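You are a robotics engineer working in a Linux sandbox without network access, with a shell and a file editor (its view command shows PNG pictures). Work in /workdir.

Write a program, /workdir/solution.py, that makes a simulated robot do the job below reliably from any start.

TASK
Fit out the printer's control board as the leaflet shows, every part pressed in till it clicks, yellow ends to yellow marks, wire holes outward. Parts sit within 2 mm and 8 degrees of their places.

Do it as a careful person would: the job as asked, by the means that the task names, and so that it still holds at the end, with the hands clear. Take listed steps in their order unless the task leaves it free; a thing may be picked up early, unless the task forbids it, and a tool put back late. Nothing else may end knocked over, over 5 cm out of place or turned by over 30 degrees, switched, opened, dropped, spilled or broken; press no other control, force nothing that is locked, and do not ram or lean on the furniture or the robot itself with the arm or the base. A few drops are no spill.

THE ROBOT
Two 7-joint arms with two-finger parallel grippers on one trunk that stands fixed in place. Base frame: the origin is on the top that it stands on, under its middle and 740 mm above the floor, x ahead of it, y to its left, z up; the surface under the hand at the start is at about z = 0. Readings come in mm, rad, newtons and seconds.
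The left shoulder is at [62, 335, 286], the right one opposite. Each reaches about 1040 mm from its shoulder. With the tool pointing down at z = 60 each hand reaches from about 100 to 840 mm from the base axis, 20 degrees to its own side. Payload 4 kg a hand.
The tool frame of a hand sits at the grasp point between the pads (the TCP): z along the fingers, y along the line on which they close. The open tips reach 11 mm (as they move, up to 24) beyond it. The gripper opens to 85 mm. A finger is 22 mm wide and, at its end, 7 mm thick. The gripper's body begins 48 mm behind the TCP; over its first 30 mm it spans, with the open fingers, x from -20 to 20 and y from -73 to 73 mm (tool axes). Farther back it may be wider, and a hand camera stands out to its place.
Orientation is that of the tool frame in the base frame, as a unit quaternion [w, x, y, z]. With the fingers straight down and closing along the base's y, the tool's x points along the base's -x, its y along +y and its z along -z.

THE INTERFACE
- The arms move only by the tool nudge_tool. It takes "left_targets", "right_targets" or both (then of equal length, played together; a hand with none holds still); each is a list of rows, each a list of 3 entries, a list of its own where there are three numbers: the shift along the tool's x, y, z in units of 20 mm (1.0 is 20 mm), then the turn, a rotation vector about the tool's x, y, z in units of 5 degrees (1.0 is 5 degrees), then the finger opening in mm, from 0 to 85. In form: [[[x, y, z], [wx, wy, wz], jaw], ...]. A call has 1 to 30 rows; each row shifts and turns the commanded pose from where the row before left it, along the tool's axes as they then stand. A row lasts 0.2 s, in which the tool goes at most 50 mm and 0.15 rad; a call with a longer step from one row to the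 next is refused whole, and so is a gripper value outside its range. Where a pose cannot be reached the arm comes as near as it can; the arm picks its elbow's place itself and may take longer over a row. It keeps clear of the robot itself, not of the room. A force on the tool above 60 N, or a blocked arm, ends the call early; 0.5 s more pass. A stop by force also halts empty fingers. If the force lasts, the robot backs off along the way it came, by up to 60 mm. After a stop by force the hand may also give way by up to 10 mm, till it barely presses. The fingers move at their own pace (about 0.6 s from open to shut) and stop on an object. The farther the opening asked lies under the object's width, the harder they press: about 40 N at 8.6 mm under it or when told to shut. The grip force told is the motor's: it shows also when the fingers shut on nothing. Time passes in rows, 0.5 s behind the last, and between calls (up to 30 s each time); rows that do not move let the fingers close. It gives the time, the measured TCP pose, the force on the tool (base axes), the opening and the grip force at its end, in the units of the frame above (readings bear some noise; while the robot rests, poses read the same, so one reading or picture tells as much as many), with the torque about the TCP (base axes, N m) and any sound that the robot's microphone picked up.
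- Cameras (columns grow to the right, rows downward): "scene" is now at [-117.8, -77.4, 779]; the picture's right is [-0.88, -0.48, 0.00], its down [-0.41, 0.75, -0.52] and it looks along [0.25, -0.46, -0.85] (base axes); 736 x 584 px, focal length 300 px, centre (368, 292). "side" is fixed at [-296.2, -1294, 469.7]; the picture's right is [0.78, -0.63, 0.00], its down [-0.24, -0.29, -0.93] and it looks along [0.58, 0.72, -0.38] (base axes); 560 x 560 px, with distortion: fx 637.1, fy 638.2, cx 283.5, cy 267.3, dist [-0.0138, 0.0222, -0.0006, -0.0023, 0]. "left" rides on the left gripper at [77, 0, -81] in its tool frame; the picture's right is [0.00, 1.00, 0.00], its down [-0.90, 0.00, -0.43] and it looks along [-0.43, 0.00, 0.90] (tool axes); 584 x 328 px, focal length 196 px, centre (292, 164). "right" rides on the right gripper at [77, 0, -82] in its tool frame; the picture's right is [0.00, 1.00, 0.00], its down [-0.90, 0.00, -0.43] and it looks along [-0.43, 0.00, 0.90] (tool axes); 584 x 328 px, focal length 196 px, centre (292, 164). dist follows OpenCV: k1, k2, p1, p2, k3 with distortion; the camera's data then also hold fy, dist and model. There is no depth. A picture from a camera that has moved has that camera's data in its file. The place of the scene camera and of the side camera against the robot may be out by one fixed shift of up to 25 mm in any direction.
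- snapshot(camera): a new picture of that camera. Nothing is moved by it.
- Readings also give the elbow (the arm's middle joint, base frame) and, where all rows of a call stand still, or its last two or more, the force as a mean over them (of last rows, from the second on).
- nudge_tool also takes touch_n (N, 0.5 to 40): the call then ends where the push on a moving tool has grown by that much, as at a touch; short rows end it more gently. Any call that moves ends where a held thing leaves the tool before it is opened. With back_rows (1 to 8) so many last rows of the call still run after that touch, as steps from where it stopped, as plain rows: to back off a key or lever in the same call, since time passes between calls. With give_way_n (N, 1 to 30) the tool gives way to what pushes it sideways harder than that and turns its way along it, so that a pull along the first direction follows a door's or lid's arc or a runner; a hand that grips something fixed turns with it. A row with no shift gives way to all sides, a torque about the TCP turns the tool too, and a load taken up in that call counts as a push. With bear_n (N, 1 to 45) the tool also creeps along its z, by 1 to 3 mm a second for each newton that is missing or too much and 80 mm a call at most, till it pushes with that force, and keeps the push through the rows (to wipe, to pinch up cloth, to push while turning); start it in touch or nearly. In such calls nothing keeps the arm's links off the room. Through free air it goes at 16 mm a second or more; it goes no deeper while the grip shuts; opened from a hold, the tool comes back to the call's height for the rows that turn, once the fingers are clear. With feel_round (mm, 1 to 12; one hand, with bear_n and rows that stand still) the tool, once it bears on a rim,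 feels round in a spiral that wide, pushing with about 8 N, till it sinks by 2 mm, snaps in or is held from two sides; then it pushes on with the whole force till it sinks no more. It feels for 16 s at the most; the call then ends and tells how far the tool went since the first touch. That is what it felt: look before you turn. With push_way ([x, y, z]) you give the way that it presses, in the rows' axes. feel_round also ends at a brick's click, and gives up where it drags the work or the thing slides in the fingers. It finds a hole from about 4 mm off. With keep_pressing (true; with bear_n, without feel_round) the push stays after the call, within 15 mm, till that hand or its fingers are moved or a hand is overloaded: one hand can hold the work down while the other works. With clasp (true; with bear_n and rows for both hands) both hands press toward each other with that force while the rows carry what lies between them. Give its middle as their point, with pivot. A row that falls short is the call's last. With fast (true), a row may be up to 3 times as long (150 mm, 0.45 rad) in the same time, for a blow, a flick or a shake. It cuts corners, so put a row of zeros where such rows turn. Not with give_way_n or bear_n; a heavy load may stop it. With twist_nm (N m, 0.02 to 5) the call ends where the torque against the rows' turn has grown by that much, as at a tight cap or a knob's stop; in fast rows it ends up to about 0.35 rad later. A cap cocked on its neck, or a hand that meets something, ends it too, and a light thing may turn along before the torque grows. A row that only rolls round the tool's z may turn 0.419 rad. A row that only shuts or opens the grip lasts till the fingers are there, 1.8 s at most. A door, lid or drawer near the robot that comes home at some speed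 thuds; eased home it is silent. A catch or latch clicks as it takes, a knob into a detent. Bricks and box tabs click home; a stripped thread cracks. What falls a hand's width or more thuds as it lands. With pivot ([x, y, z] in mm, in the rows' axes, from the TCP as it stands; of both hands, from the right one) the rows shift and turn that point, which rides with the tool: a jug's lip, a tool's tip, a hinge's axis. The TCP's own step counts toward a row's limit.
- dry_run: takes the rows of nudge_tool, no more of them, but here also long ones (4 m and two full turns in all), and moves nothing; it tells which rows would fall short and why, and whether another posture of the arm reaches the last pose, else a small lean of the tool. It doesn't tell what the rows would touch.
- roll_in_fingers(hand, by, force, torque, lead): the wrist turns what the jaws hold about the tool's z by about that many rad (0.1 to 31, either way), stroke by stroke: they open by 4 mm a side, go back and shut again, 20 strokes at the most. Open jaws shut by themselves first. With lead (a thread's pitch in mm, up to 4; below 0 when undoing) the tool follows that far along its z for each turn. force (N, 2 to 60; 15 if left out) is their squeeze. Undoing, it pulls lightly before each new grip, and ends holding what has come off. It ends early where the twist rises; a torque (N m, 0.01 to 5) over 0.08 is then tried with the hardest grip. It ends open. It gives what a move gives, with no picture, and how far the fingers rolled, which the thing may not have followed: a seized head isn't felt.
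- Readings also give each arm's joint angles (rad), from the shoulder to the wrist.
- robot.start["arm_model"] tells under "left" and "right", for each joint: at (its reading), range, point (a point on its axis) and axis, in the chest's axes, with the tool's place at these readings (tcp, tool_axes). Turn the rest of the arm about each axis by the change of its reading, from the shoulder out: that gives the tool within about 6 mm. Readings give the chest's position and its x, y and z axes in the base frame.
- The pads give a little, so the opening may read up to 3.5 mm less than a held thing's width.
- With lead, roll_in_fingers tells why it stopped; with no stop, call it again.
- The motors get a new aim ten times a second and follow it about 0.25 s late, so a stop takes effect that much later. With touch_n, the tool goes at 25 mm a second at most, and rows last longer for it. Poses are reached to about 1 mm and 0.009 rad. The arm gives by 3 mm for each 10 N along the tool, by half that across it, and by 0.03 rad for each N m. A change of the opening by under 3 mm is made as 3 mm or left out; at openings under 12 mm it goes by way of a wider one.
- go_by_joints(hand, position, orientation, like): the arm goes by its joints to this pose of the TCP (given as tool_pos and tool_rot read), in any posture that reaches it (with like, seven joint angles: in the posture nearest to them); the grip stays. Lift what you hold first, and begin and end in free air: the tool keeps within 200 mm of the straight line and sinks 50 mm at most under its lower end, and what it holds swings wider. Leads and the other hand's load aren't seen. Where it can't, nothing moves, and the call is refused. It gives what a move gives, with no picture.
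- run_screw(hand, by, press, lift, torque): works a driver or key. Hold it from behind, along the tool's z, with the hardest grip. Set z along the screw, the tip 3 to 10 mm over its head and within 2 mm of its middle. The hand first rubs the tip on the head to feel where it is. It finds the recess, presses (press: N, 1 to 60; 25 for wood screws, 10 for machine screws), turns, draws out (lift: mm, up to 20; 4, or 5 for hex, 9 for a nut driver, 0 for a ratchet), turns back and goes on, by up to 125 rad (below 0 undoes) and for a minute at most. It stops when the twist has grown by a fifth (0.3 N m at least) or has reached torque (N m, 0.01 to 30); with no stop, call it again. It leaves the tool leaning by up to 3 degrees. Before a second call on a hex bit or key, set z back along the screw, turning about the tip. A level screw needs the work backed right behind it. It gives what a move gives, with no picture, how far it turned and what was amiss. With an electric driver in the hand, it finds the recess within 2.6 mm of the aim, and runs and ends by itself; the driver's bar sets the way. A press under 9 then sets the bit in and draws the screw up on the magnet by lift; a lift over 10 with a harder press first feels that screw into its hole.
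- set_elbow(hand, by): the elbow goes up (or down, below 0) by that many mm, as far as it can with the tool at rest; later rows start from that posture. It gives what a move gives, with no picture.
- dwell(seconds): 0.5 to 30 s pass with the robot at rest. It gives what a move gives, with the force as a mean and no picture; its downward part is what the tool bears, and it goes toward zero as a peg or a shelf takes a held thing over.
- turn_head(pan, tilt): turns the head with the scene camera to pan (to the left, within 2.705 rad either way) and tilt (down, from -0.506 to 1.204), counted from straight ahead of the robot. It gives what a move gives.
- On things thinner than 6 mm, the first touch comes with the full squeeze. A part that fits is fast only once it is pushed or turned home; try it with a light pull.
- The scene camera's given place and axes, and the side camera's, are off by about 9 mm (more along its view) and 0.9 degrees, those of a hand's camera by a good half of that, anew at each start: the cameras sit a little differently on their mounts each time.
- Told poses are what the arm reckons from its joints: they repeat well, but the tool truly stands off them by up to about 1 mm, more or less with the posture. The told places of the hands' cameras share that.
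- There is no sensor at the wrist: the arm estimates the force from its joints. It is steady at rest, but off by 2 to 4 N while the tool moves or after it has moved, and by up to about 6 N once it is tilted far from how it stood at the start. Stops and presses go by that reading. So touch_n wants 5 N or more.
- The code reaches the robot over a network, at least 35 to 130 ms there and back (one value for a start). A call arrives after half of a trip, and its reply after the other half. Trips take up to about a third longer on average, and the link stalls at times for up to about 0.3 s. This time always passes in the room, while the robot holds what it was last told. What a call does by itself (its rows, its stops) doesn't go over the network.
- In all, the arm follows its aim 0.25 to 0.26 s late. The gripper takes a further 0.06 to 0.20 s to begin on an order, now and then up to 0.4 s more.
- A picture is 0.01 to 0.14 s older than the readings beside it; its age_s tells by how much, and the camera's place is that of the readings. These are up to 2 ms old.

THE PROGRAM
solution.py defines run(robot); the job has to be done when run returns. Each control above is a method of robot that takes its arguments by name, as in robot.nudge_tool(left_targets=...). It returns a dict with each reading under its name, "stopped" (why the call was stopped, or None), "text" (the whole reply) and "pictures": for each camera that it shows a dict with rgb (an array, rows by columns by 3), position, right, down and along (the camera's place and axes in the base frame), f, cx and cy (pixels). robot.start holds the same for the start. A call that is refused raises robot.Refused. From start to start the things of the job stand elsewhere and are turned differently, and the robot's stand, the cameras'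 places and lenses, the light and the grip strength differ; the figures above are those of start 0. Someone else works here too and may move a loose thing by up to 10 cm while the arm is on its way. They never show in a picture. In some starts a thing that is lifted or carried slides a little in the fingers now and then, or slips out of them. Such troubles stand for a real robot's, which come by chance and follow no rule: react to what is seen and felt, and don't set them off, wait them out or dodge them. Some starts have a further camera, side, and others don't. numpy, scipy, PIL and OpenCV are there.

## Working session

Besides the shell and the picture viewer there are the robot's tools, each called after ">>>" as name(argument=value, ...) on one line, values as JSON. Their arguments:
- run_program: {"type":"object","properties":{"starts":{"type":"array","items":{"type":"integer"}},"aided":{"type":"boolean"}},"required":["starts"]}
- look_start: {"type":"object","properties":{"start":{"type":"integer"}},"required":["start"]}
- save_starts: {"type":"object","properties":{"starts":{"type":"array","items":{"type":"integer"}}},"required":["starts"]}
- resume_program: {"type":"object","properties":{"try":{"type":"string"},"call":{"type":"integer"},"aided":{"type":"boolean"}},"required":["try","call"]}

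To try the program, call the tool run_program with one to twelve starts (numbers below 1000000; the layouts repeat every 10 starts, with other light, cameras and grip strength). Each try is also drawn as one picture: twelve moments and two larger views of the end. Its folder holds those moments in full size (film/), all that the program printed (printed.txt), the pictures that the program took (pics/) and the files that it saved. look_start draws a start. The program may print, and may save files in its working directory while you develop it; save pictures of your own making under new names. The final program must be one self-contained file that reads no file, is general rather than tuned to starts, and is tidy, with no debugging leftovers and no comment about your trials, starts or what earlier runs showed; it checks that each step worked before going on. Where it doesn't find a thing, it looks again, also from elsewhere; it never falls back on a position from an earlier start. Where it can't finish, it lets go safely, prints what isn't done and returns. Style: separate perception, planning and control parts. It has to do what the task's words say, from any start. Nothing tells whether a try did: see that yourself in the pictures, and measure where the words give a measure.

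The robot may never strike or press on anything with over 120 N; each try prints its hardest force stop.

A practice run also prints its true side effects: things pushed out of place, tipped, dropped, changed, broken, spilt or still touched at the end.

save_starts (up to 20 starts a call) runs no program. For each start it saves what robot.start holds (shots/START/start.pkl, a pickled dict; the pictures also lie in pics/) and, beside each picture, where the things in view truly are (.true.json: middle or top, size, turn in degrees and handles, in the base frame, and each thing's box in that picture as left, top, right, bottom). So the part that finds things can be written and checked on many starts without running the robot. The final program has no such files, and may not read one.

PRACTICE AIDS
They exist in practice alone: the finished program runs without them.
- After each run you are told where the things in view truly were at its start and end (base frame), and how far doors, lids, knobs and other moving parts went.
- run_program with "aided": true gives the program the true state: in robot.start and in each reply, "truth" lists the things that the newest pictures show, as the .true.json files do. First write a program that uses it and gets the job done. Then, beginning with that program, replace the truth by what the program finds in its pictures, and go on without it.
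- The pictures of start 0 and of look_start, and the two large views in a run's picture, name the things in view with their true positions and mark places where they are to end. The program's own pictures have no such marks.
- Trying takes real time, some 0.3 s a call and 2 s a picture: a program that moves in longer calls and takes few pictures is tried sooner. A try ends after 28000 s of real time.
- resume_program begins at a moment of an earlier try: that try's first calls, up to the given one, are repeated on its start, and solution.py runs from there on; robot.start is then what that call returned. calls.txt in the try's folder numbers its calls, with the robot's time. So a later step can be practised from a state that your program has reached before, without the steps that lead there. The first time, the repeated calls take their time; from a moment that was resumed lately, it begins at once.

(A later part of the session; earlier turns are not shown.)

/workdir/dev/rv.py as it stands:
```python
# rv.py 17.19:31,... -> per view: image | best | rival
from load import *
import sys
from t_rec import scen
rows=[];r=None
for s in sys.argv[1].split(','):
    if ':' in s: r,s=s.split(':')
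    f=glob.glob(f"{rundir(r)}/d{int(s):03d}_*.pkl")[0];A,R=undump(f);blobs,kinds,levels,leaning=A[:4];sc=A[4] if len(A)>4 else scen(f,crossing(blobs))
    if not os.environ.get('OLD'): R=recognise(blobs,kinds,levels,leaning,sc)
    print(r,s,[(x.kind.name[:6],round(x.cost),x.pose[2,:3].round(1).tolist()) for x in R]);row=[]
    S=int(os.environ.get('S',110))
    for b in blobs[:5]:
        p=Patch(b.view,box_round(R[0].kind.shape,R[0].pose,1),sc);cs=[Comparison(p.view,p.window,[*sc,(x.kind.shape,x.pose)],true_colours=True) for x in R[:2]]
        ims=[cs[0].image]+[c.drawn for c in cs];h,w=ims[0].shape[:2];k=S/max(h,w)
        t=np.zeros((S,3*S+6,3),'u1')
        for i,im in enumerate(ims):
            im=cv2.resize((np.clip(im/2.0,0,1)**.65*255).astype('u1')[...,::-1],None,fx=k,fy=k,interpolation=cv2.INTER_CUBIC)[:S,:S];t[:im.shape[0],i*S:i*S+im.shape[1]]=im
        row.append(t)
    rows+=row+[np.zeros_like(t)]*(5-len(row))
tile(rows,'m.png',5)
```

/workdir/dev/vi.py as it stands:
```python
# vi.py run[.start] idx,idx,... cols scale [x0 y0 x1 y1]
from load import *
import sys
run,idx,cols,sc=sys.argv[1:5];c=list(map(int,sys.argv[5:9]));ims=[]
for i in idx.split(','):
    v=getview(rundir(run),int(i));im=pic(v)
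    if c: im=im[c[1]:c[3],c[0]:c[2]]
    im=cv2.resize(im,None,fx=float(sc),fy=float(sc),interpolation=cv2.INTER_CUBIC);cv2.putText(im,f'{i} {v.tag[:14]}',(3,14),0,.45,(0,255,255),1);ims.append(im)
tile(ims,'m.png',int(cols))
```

View /workdir/pics/m.png

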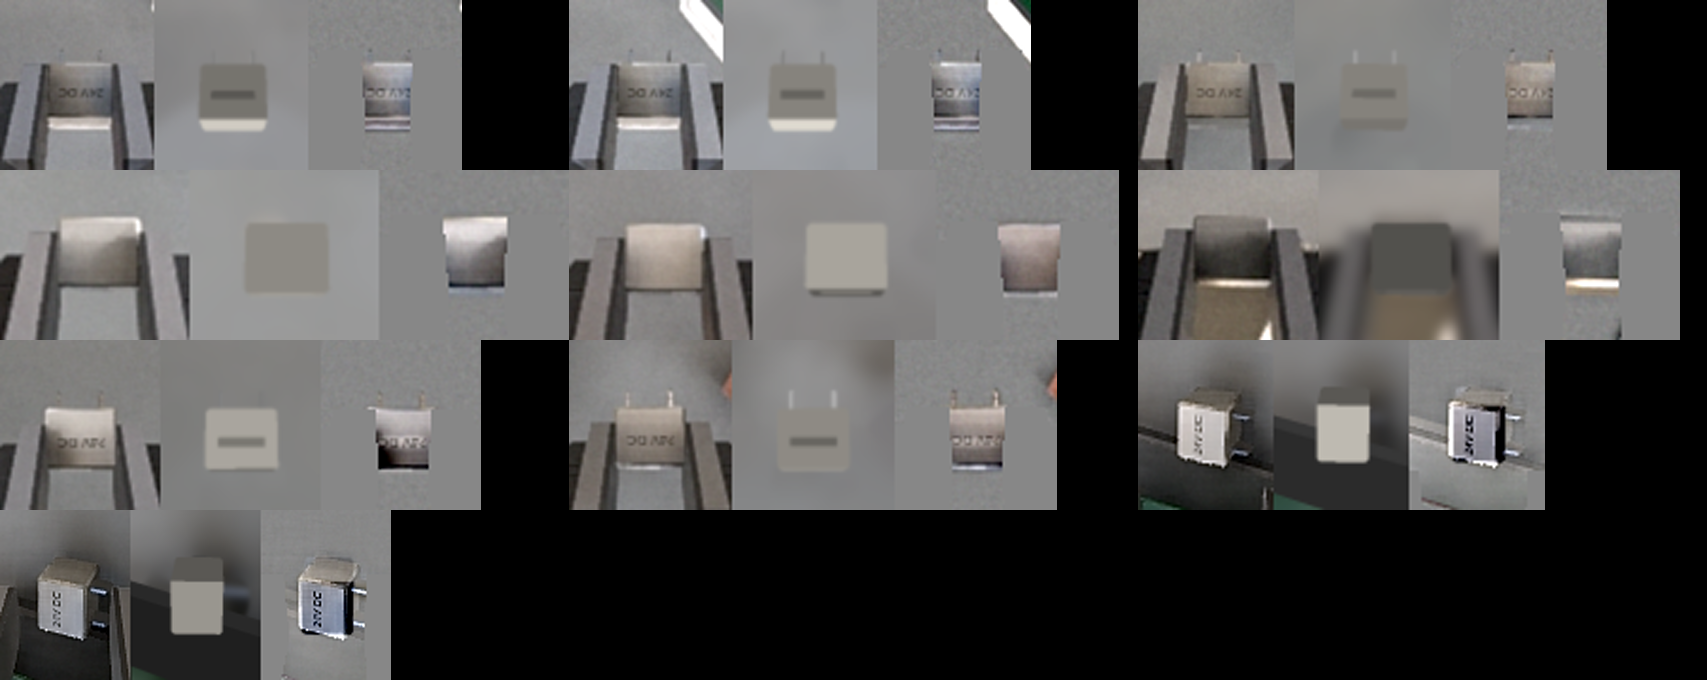

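```bash
cd /workdir && grep -h "REC.*relay" runs/018_start16/log.txt | cut -c1-250; grep -h "REC.*bridge" runs/018_start1[45]/log.txt | cut -c1-250; cd dev; sed -i 's/^from t_rec import scen$//' rv.py; cat t_rec.py
```

```text
  REC d117_rec [152, 153, 154] lean [ 278.2 -483.7    7.8] up [-0. -1. -0.] [('relay', 0.64, 14100), ('relay', 0.63, 14213), ('relay', 0.65, 14368)] 5.7s TRUE plug-in relay d[ 0.8 -6.3  0.2] yaw-84.0 tilt90
  REC d118_rec [152, 153, 154, 155, 156] lean [ 278.5 -489.3    7.7] up [-0. -1.  0.] [('relay', 0.62, 22920), ('relay', 0.62, 23146), ('relay', 0.61, 23218)] 9.8s TRUE plug-in relay d[ 0.5 -0.7  0.3] yaw-84.0 tilt90
  REC d119_rec [152, 153, 154, 155, 156, 157, 158] lean [ 277.9 -485.9    6. ] up [ 0.  -0.3  0.9] [('relay', 0.37, 37128), ('relay', 0.26, 39806), ('relay', 0.21, 40695)] 11.4s TRUE plug-in relay d[ 1.1 -4.1  2. ] yaw-84.0 tilt90
  REC d120_rec [152, 153, 154, 155, 156, 157, 158] lean [ 277.9 -485.9    6. ] up [ 0.  -0.3  0.9] [('relay', 0.37, 37128), ('relay', 0.26, 39806), ('relay', 0.21, 40695)] 12.0s TRUE plug-in relay d[ 1.1 -4.1  2. ] yaw-84.0 tilt90
  REC d122_rec [159, 160, 161] lean [ 278.  -486.9   13. ] up [ 0.   0.8 -0.7] [('relay', 0.31, 20040), ('relay', 0.3, 20197), ('relay', 0.28, 20428)] 6.6s TRUE plug-in relay d[ 1.  -3.1 -5. ] yaw-84.0 tilt90
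  REC d123_rec [159, 160, 161, 163] lean [ 277.9 -486.8   13.3] up [ 0.  -0.7 -0.7] [('relay', 0.34, 24107), ('relay', 0.33, 24332), ('relay', 0.35, 24452)] 9.1s TRUE plug-in relay d[ 1.1 -3.2 -5.3] yaw-84.0 tilt90
  REC d124_rec [159, 160, 161, 163, 164, 165] lean [ 277.8 -483.9    7.8] up [-0.  1.  0.] [('relay', 0.66, 28860), ('relay', 0.65, 29236), ('relay', 0.69, 29287)] 13.1s TRUE plug-in relay d[ 1.2 -6.1  0.2] yaw-84.0 tilt90
  REC d130_rec [172, 173] lean [ 277.  -487.2   15.9] up [ 0.3 -0.9 -0.4] [('relay', 0.32, 10537), ('relay', 0.31, 10693), ('relay', 0.25, 10987)] 3.9s TRUE plug-in relay d[ 2.   0.2 -7.9] yaw-89.0 tilt90
  REC d131_rec [172, 173, 174, 175] lean [ 278.4 -486.4    7.7] up [-0. -1.  0.] [('relay', 0.69, 15720), ('relay', 0.47, 18773), ('relay', 0.46, 18883)] 7.9s TRUE plug-in relay d[ 0.6 -0.6  0.3] yaw-89.0 tilt90
  REC d033_rec [45, 46, 47]  [ 358.9 -428.1   15.5] up [ 1. -0.  0.] [('fan brid', 0.8, 55145), ('fan brid', 0.05, 92450), ('fan brid', -0.12, 95154)] 7.3s TRUE fan bridge d[1.1 0.1 0.5] yaw75.0 tilt90
  REC d196_rec [254, 255, 256]  [ 46.  192.2   0.4] up [ 0.9 -0.3  0. ] [('fan brid', 0.06, 16135), ('fan brid', -0.3, 19355), ('fan brid', -0.5, 20438)] 3.1s TRUE fan bridge d[-18.   42.8  15.6] yaw112.0 tilt90
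  REC d197_rec [254, 255, 256, 257, 258]  [ 44.  211.6  -2.2] up [ 1.  -0.1 -0. ] [('fan brid', 0.42, 30571), ('fan brid', 0.12, 36629), ('fan brid', 0.03, 39908)] 5.0s TRUE fan bridge d[-16.   23.4  18.2] yaw112.0 tilt90
  REC d198_rec [254, 255, 256, 257, 258, 259, 260]  [ 32.5 225.2  11.9] up [ 1.  -0.1  0. ] [('fan brid', 0.51, 39050), ('fan brid', -0.09, 57595), ('fan brid', -0.2, 60439)] 7.0s TRUE fan bridge d[-4.5  9.8  4.1] yaw112.0 tilt90
  REC d162_rec [222, 221, 223]  [ 308.4 -785.5   22.8] up [ 1.  -0.1  0.2] [('fan brid', 0.71, 29426), ('fan brid', 0.27, 36805), ('fan brid', -0.28, 63333)] 4.8s TRUE fan bridge d[ 11.6 -11.5  -6.8] yaw90.0 tilt90
  REC d172_rec [228, 230, 229]  [ 320.1 -796.6   15.5] up [1. 0. 0.] [('fan brid', 0.81, 27349), ('fan brid', -0.0, 66511), ('fan brid', -0.01, 67687)] 7.0s TRUE fan bridge d[-0.1 -0.4  0.5] yaw90.0 tilt90
# t_rec.py RUN [name filter] [new]  -> regression over recognise dumps
from load import *
import sys,re
from multiprocessing import Pool
NAMES={STEPPER:'stepper',EXTRUDER:'extruder',FUSE_20:'blade',FUSE_15:'blade',FUSE_10:'blade',RELAY:'plug-in',RADIO:'radio',NARROW:'narrow',WIDE:'wide',BRIDGE:'fan'}
def judge(r,truths):
    c=apply(r.pose,r.kind.middle);t=min(truths,key=lambda t:np.linalg.norm(np.array(t['centre'])-c))
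    d=np.array(t['centre'])-c;tilt=np.degrees(np.arccos(r.pose[2,2].clip(-1,1)))
    yaw=np.degrees(np.arctan2(r.pose[1,1],r.pose[0,1])) if r.kind is not BRIDGE else 0
    return t,d,tilt,(t['yaw']-yaw+180)%360-180
def scen(f,c):
    d=os.path.dirname(f);P=sorted(p for p in glob.glob(d+'/d*_plan.pkl')+glob.glob(d+'/d*_sur.pkl') if p<f);b=undump(P[-1])[0]
    return b.scenery(Part(shift(c)))
def one(a):
    f,new=a;A,R=undump(f);blobs,kinds,levels,leaning=A[:4];t0=time.time()
    if new: R=recognise(blobs,kinds,levels,leaning,A[4] if len(A)>4 else scen(f,crossing(blobs)))
    truths=[t for b in blobs for t in (b.view.truth or []) if 'yaw' in t]
    if not truths: return None
    t,d,tilt,dy=judge(R[0],truths)
    ok=t['name'].startswith(NAMES[R[0].kind]) and np.linalg.norm(d)<2.4 and abs(tilt-t.get('tilt',0))<12
    riv=[r for r in R[1:] if r.kind is not R[0].kind or not same_pose(R[0].kind,r.pose,R[0].pose)]
    return f.split('start')[1].replace('/d',':')[:-8],ok,t['name'],d,tilt,t.get('tilt'),dy,R[0].explained,(riv[0].cost/R[0].cost if riv else 9),len(blobs),leaning,time.time()-t0,R[0].kind.name,abs(R[0].pose[2,1])
if __name__=='__main__':
    run=int(sys.argv[1]);flt=sys.argv[2] if len(sys.argv)>2 else '';new=len(sys.argv)>3;F=[]
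    for d in sorted(glob.glob(f'/workdir/runs/{run:03d}_*')):
        for l in open(d+'/log.txt'):
            if l.startswith('  REC') and re.search(flt,l.split('TRUE')[-1]):
                if 'TRUE' in l and np.abs(np.array(re.findall(r'-?[\d.]+',re.search(r' d\[(.*?)\]',l)[1]),float)).max()>9: continue
                F.append((f'{d}/{l.split()[1]}.pkl',new))
    with Pool(2) as p: O=[o for o in p.map(one,F,1) if o]
    pickle.dump(O,open('/tmp/rec.pkl','wb'))
    for o in O:
        if not o[1] or os.environ.get('ALL'): print(o[0],'ok ' if o[1] else 'BAD',o[2][:8],o[12][:5],o[3].round(1),f'tilt {o[4]:.0f}/{o[5]} dy {o[6]:.0f} expl {o[7]:.2f} riv {o[8]:.2f} n{o[9]}','lean'*o[10])
    print(sum(o[1] for o in O),'of',len(O),'time',np.mean([o[11] for o in O]))
```

```bash
cd /workdir/dev && OLD=1 S=120 python3 rv.py 18.16:118,124,18.14:198,18.15:162 && cp ../pics/m.png ../pics/a.png && python3 vi.py 18.14 243,254,255,256,257,258,259,260 4 0.75
```

```text
18.16 118 [('relay', 22920, [-0.0, -1.0, 0.0]), ('relay', 23146, [0.0, 1.0, -0.0]), ('relay', 23218, [-0.0, -0.0, -1.0])]
18.16 124 [('relay', 28860, [-0.0, 1.0, 0.0]), ('relay', 29236, [-0.0, 0.0, -1.0]), ('relay', 29287, [-0.0, -0.0, 1.0])]
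18.14 198 [('fan br', 39050, [1.0, -0.1, 0.0]), ('fan br', 57595, [0.2, 0.0, 1.0]), ('fan br', 60439, [0.1, 0.0, 1.0])]
18.15 162 [('fan br', 29426, [1.0, -0.1, 0.2]), ('fan br', 36805, [-0.0, 0.0, 1.0]), ('fan br', 63333, [0.3, -0.1, -0.9])]
```

View /workdir/pics/a.png

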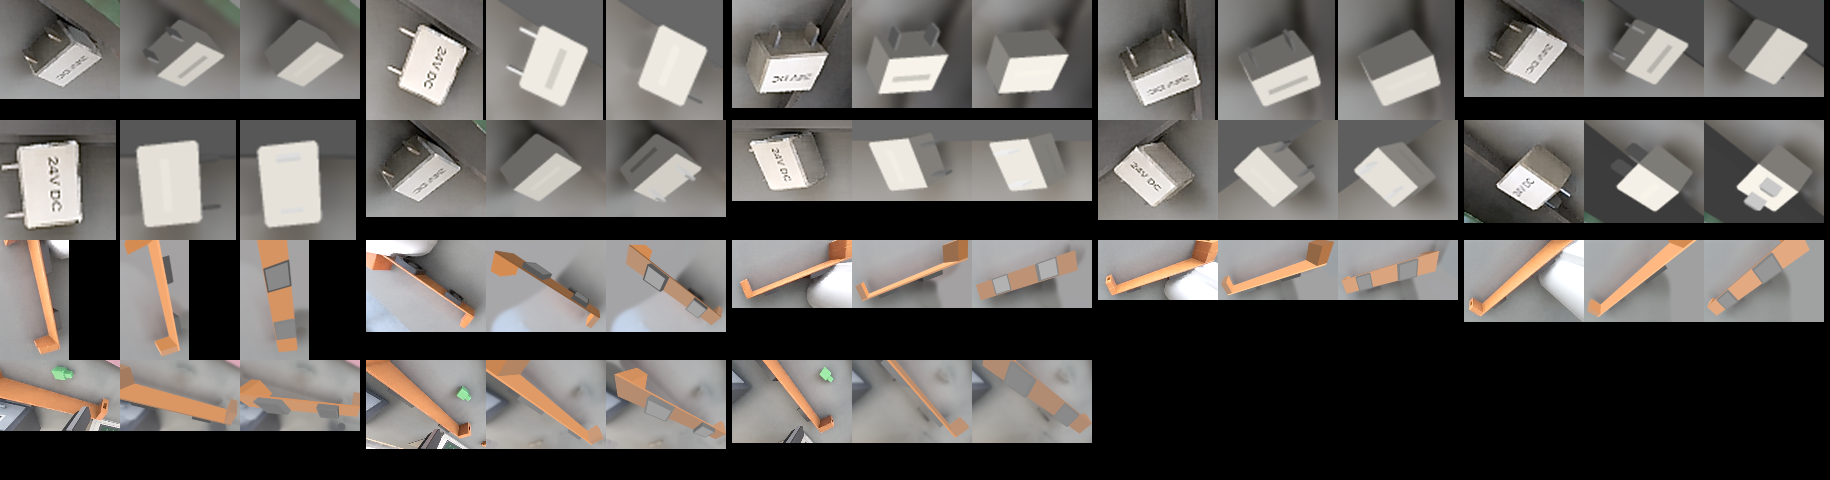

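View /workdir/pics/m.png

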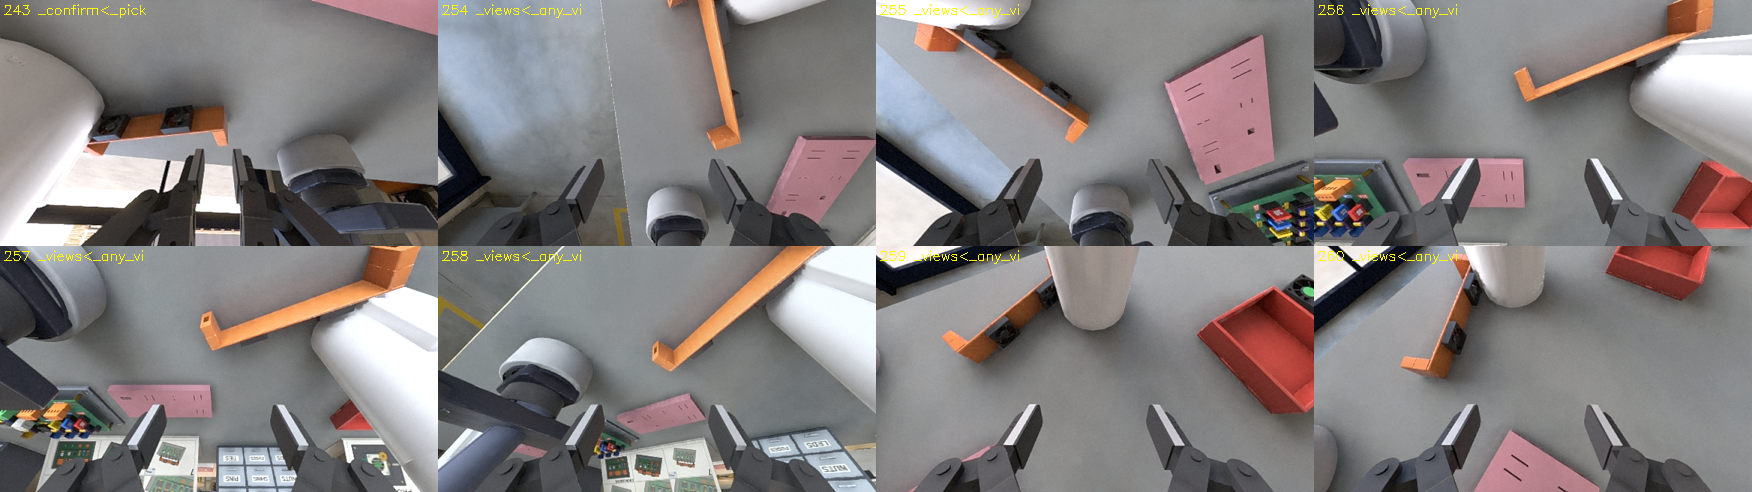

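```bash
cd /workdir; wc -l src/*; cat build.sh; cat src/j_work.py
```

```text
    83 src/a_base.py
   115 src/b_shapes.py
   198 src/b_things.py
   242 src/c_fit.py
    71 src/d_camera.py
   213 src/e_scene.py
   336 src/e_things.py
   349 src/f_plan.py
   124 src/g_grasp.py
   312 src/g_moves.py
   101 src/g_views.py
   199 src/h_control.py
   290 src/i_scout.py
   289 src/j_work.py
  2922 total
#!/bin/bash
# build.sh [dev]
cd /workdir; cat src/*.py > solution.py
if [ "$1" = dev ]; then echo -e "\n\nexec(open('/workdir/dev/hook.py').read())" >> solution.py; fi
python3 -m py_compile solution.py && wc -l solution.py


# ======================================================================================
# Control: picking, laying down and pressing in
# ======================================================================================

PROBE_FORCE, FEEL_FORCE, PRESS_FORCES = 15.0, 18.0, (34.0, 34.0, 40.0)


def clicked(reply):
    return 'snap' in str(reply.get('heard'))


class Handling:
    """Carries out one move of one part."""

    def __init__(self, crew, scout, part, move):
        self.crew, self.scout, self.bench = crew, scout, crew.bench
        self.part, self.move, self.kind, self.handle = part, move, part.kind, move.grasp.handle
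        self.arm = crew.arms[move.hand]
        self.held = self.picked_at = None

    def carry_out(self):
        try:
            self._pick()
            if self.move.seat:
                self._insert()
            else:
                self._lay_down(self._tool_for(self.move.end), 0.0)
        except Trouble:
            if self.arm.load is not None:
                with contextlib.suppress(Dropped):
                    self._put_back()
            if self.part not in self.bench.parts:
                self.scout.lost_at.append(self.arm.tool[:3, 3])
            raise

    def _look(self):
        return self.crew.look(self.arm.hand)

    def _go(self, tool):
        self.crew.go(self.arm.hand, tool)

    def _tool_for(self, at, height=0.0):
        """The tool pose that has the held part so high over a pose."""
        return shift(0, 0, height) @ at @ inverse(self.held)

    def _confirm(self, least):
        """Refines the lying part's pose from a new view."""
        reading = confirm(self.kind, self.part.pose, self._look(), self.bench.scenery(self.part))
        if reading.explained < least or not same_pose(self.kind, reading.pose, self.part.pose, 4, 10):
            return False
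        self.part.pose = reading.pose
        return True

    def _pick(self):
        arm, part, grasp = self.arm, self.part, self.move.grasp
        if not self.scout.calibrate(arm.hand):
            raise Trouble(f'the {arm.hand} camera could not be brought over the board')
        self.crew.park(other_hand(arm.hand))
        arm.open_to(self.handle.width + 2 * self.move.opening)
        self._go(hover_over(part.pose @ grasp.tool))
        if not self._confirm(0.2):
            part.forget()
            raise Trouble(f'the {self.kind.name} no longer lies as it was seen')
        tool = part.pose @ grasp.tool
        steps = ((3, 26), (2, 20), (1, 14), (0.5, 9), (0, 5), (0, 2), (0, 0))
        arm.feel_along([shift(0, 0, up) @ tool @ shift(0, 0, -back) for up, back in steps], 11)
        self._confirm(0.2)
        if apart(arm.tool, part.pose @ grasp.tool)[0] > 3.5:
            self._let_go_where_it_lies('the fingers did not get round')
        if apart(arm.tool, part.pose @ grasp.tool)[0] > 0.7 and not arm.readings['stopped']:
            arm.line(part.pose @ grasp.tool, 2, touch_n=10)
        self.held = self._squared(inverse(arm.tool) @ part.pose)
        arm.grip(self.handle.width)
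        if not -3.6 < arm.gap - self.handle.width < 1.8:
            self._let_go_where_it_lies('the fingers did not close rightly on')
        self.bench.parts.remove(part)
        arm.load, self.picked_at = placed(self.kind.balls(), self.held), arm.tool
        for way in way_up(self.kind, part.pose, self.bench.clutter()):
            arm.line(shift(way) @ arm.tool, 10)

    def _squared(self, held):
        """The part's pose in the tool once the pads have closed on its handle."""
        middle, axis = apply(held, self.handle.middle), held[:3, self.handle.axis]
        square = pose(Rotation.align_vectors([np.sign(axis[1]) * EY], [axis])[0].as_matrix())
        return shift(middle * (1, 0, 1)) @ square @ shift(-middle) @ held

    def _let_go_where_it_lies(self, why):
        self.arm.open_to(max(self.arm.gap, self.handle.width + 2 * self.move.opening))
        self.arm.line(hover_over(self.arm.tool), 10)
        self.part.forget()
        raise Trouble(f'{why} the {self.kind.name}')

    def _read_hold(self):
        """Looks how the part sits in the fingers; tells whether it was seen there."""
        reading = read_in_hand(self.kind, self.handle, self.held, self._look())
        if reading.explained > FAIR_READING:
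            self.held, self.arm.load = reading.pose, placed(self.kind.balls(), reading.pose)
        return reading.explained > FAIR_READING

    def _lay_down(self, tool, floor):
        """Lowers the hand to about this pose, till the part rests at the floor's height, and lets go."""
        self._go(shift(0, 0, 25) @ tool)
        seen = self._read_hold()
        tool = shift(0, 0, max(floor - apply(tool @ self.held, self.kind.hull)[:, 2].min(), -0.8)) @ tool
        self.arm.feel_along([shift(0, 0, z) @ tool for z in (17, 13, 10, 7, 4.5, 2.5, 1, 0, -0.5)], 10)
        flat = resting(self.kind, self.arm.tool @ self.held, [0.0], 15)
        self.part.pose = self.arm.tool @ self.held if flat is None else flat
        self.bench.parts.append(self.part)
        self._release(self.move.opening)
        if flat is None or not seen or not self._confirm(GOOD_READING):
            self.part.forget()

    def _put_back(self):
        """Lays the part down where it was taken, or failing that right under the hand."""
        try:
            self._lay_down(self.picked_at, apply(self.move.start, self.kind.hull)[:, 2].min())
        except NoWay:
            self.arm.line(shift(0, 0, 12 - self.arm.tool[2, 3]) @ self.arm.tool, 6, touch_n=9)
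            self._release(PICK_OPENING)
        self.part.forget()

    def _release(self, opening, about=None):
        """Opens the fingers and draws them back; if a pose is given, from evenly round a part that stands there."""
        arm = self.arm
        arm.open_to(max(12.0, self.handle.width + 2 * opening))
        aside = 0 if about is None else apply(inverse(arm.tool) @ about, self.handle.middle)[1]
        if abs(aside) > 0.8:
            arm.line(arm.tool @ shift(0, np.clip(aside, -2.5, 2.5), 0))
        arm.line(hover_over(arm.tool), 8)

    def _insert(self):
        for attempt, force in enumerate(PRESS_FORCES):
            self._check_hold()
            goal = self._aim()
            if self._press_home(goal, force, attempt):
                break
            self.arm.line(shift(0, 0, 32) @ self.arm.tool, 8)
        else:
            raise Trouble(f'the {self.kind.name} did not click in')
        opening = release_opening(self.arm.tool, self.handle.width, self.bench.clutter())
        self.part.pose, self.part.seat, self.part.checked = self.move.end, self.move.seat, False
        self.bench.parts.append(self.part)
        self._release(opening, goal)

    def _check_hold(self):
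        """Shows the held part to the camera against bare top, and makes sure that it can still be seated so."""
        arm, middle = self.arm, apply(self.held, self.kind.middle)
        poses = showing_poses(self.crew.motion(arm.hand), arm.camera.mount, self._tool_for(self.move.end, 60), middle, self.bench.spots)
        for tool in [*itertools.islice(poses, 0, 8, 4), arm.tool]:
            with contextlib.suppress(NoWay):
                self._go(tool)
                if self._read_hold():
                    break
        else:
            if len(self.part.failures) < 2:
                raise Trouble(f'the {self.kind.name} was not seen in the fingers')
        if not has_room(self._tool_for(self.move.end), self.handle.width, self.bench.clutter(), -1.0):
            raise Trouble(f'the {self.kind.name} has slid too far in the fingers')

    def _aim(self):
        """Brings the part to just over its seat, as the camera shows the board; gives the seat's pose."""
        arm, travel, board = self.arm, self.kind.travel, self.bench.board
        in_board, goal = inverse(board) @ self.move.end, self.move.end
        self._go(self._tool_for(goal, travel + 24))
        for heights in ((19, 14, 10, 7), (5,)):
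            view = self._look()
            view = without(view, Solids.of(self.kind.shape, view.tool @ self.held).corners(), 4)
            goal = locate_board(self.bench.board_shape(), board, view, np.array(self.move.seat.place)) @ in_board
            arm.feel_along([self._tool_for(goal, travel + z) for z in heights], 11)
        for z in (3.2, 1.5):
            if not arm.readings['stopped']:
                arm.line(self._tool_for(goal, travel + z), touch_n=11)
        return goal

    def _offset(self, goal):
        """How far the part is beside its seat, and how far its pins are in."""
        x, y, z = (inverse(goal) @ self.arm.tool @ self.held)[:3, 3]
        return np.hypot(x, y), self.kind.travel - z

    def _press_home(self, goal, force, attempt):
        """Presses lightly, feels for the holes if the pins stand on the rim, and presses hard only once they are in."""
        arm = self.arm
        if self._offset(goal)[1] < -3.5:
            return False
        if clicked(arm.press(-EZ, PROBE_FORCE)):
            return True
        if -2.5 < self._offset(goal)[1] < 1.3 and clicked(arm.press(-EZ, FEEL_FORCE, feel_round=3 + attempt)):
            return True
        aside, depth = self._offset(goal)
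        return aside < 3.5 and 1.3 - 0.4 * attempt < depth < self.kind.travel + 3 and clicked(arm.press(-EZ, force))


# ======================================================================================
# The job
# ======================================================================================

class Job:
    """Fills the board's seats in the leaflet's order."""

    PATIENCE = 24

    def __init__(self, robot):
        self.bench = Bench(stepped_block(OPEN_ZONE[1] + 5, -2000, 2000))
        self.crew = Crew(robot, self.bench)
        self.scout = Scout(self.crew, self.bench, robot.start['pictures']['scene'])
        self.spent = dict.fromkeys(leaflet_seats(), 0)

    def work(self):
        self.scout.survey()
        while seat := self._next_seat():
            self.spent[seat] += 1
            try:
                self._next_move(seat)
            except Trouble as trouble:
                print(f'{seat.label}: {trouble}')
                self.spent[seat] += self.PATIENCE // 2 if isinstance(trouble, NotFound) else 2

    def _next_seat(self):
        """The first open seat, once the finished steps have been looked over; all of them if a part was heard to pop out."""
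        popped, self.crew.sounds[:] = 'pop' in ''.join(self.crew.sounds), []
        for part in self.bench.seated():
            part.checked &= not popped
        while True:
            seat = next((seat for seat, spent in self.spent.items() if spent < self.PATIENCE and not self.bench.is_filled(seat)), None)
            due = [part for part in self.bench.seated() if not part.checked and (popped or not seat or part.seat.step != seat.step)]
            if not due:
                return seat
            self.scout.check_seats([part for part in due if part.seat.step == due[0].seat.step])

    def _planner(self, part, seat):
        motions = {hand: self.crew.motion(hand, True) for hand in HANDS}
        costs = {hand: np.inf if hand in self.scout.blind else 1.2 * (hand != self.scout.main) + (not arm.camera.calibrated)
                 for hand, arm in self.crew.arms.items()}
        return MovePlanner(self.bench, motions, costs, part, seat)

    def _next_move(self, seat):
        part, goal = self.scout.find(seat.kind), self.bench.board @ seat.pose
        if same_pose(seat.kind, part.pose, goal, 1.2, 5):
            part.pose, part.seat = goal, seat
            return
        move = self._planner(part, seat).next_move()
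        if move is None:
            part, move = self._make_room(part, seat)
        try:
            Handling(self.crew, self.scout, part, move).carry_out()
        except Trouble:
            part.failures.append(move)
            raise

    def _make_room(self, part, seat):
        """For a part that offers no grasp: the move of a neighbour that may be in its way, or its own once they are read."""
        def gap(other):
            return other.solids().clearance(np.r_[part.centre, 0], 999)[()]
        neighbours = sorted((other for other in self.bench.loose() if other is not part and gap(other) < 110), key=gap)
        for other in neighbours[:3]:
            if not other.checked and other in self.bench.parts:
                self.scout.inspect(other)
        move = part.kind is seat.kind and part in self.bench.parts and self._planner(part, seat).next_move()
        if move:
            return part, move
        for other in neighbours:
            if other.kind and other.checked and other in self.bench.parts:
                move = self._planner(other, next(own for own in self.spent if own.kind is other.kind)).move_aside()
                if move:
                    return other, move
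        part.forget()
        part.failures.append(None)
        raise Trouble(f'no grasp was found for the {seat.kind.name}')

    def finish(self):
        """Takes both hands clear and tells what is left undone."""
        self.crew.parked.clear()
        for hand in HANDS:
            with contextlib.suppress(Trouble):
                self.crew.park(hand)
        undone = [f'{seat.label} ({seat.kind.name})' for seat in self.spent if not self.bench.is_filled(seat)]
        print('Not fitted: ' + ', '.join(undone) if undone else 'All parts are fitted.')


def run(robot):
    job = Job(robot)
    try:
        job.work()
    except Trouble as trouble:
        print(f'Stopped: {trouble}')
    finally:
        job.finish()
```

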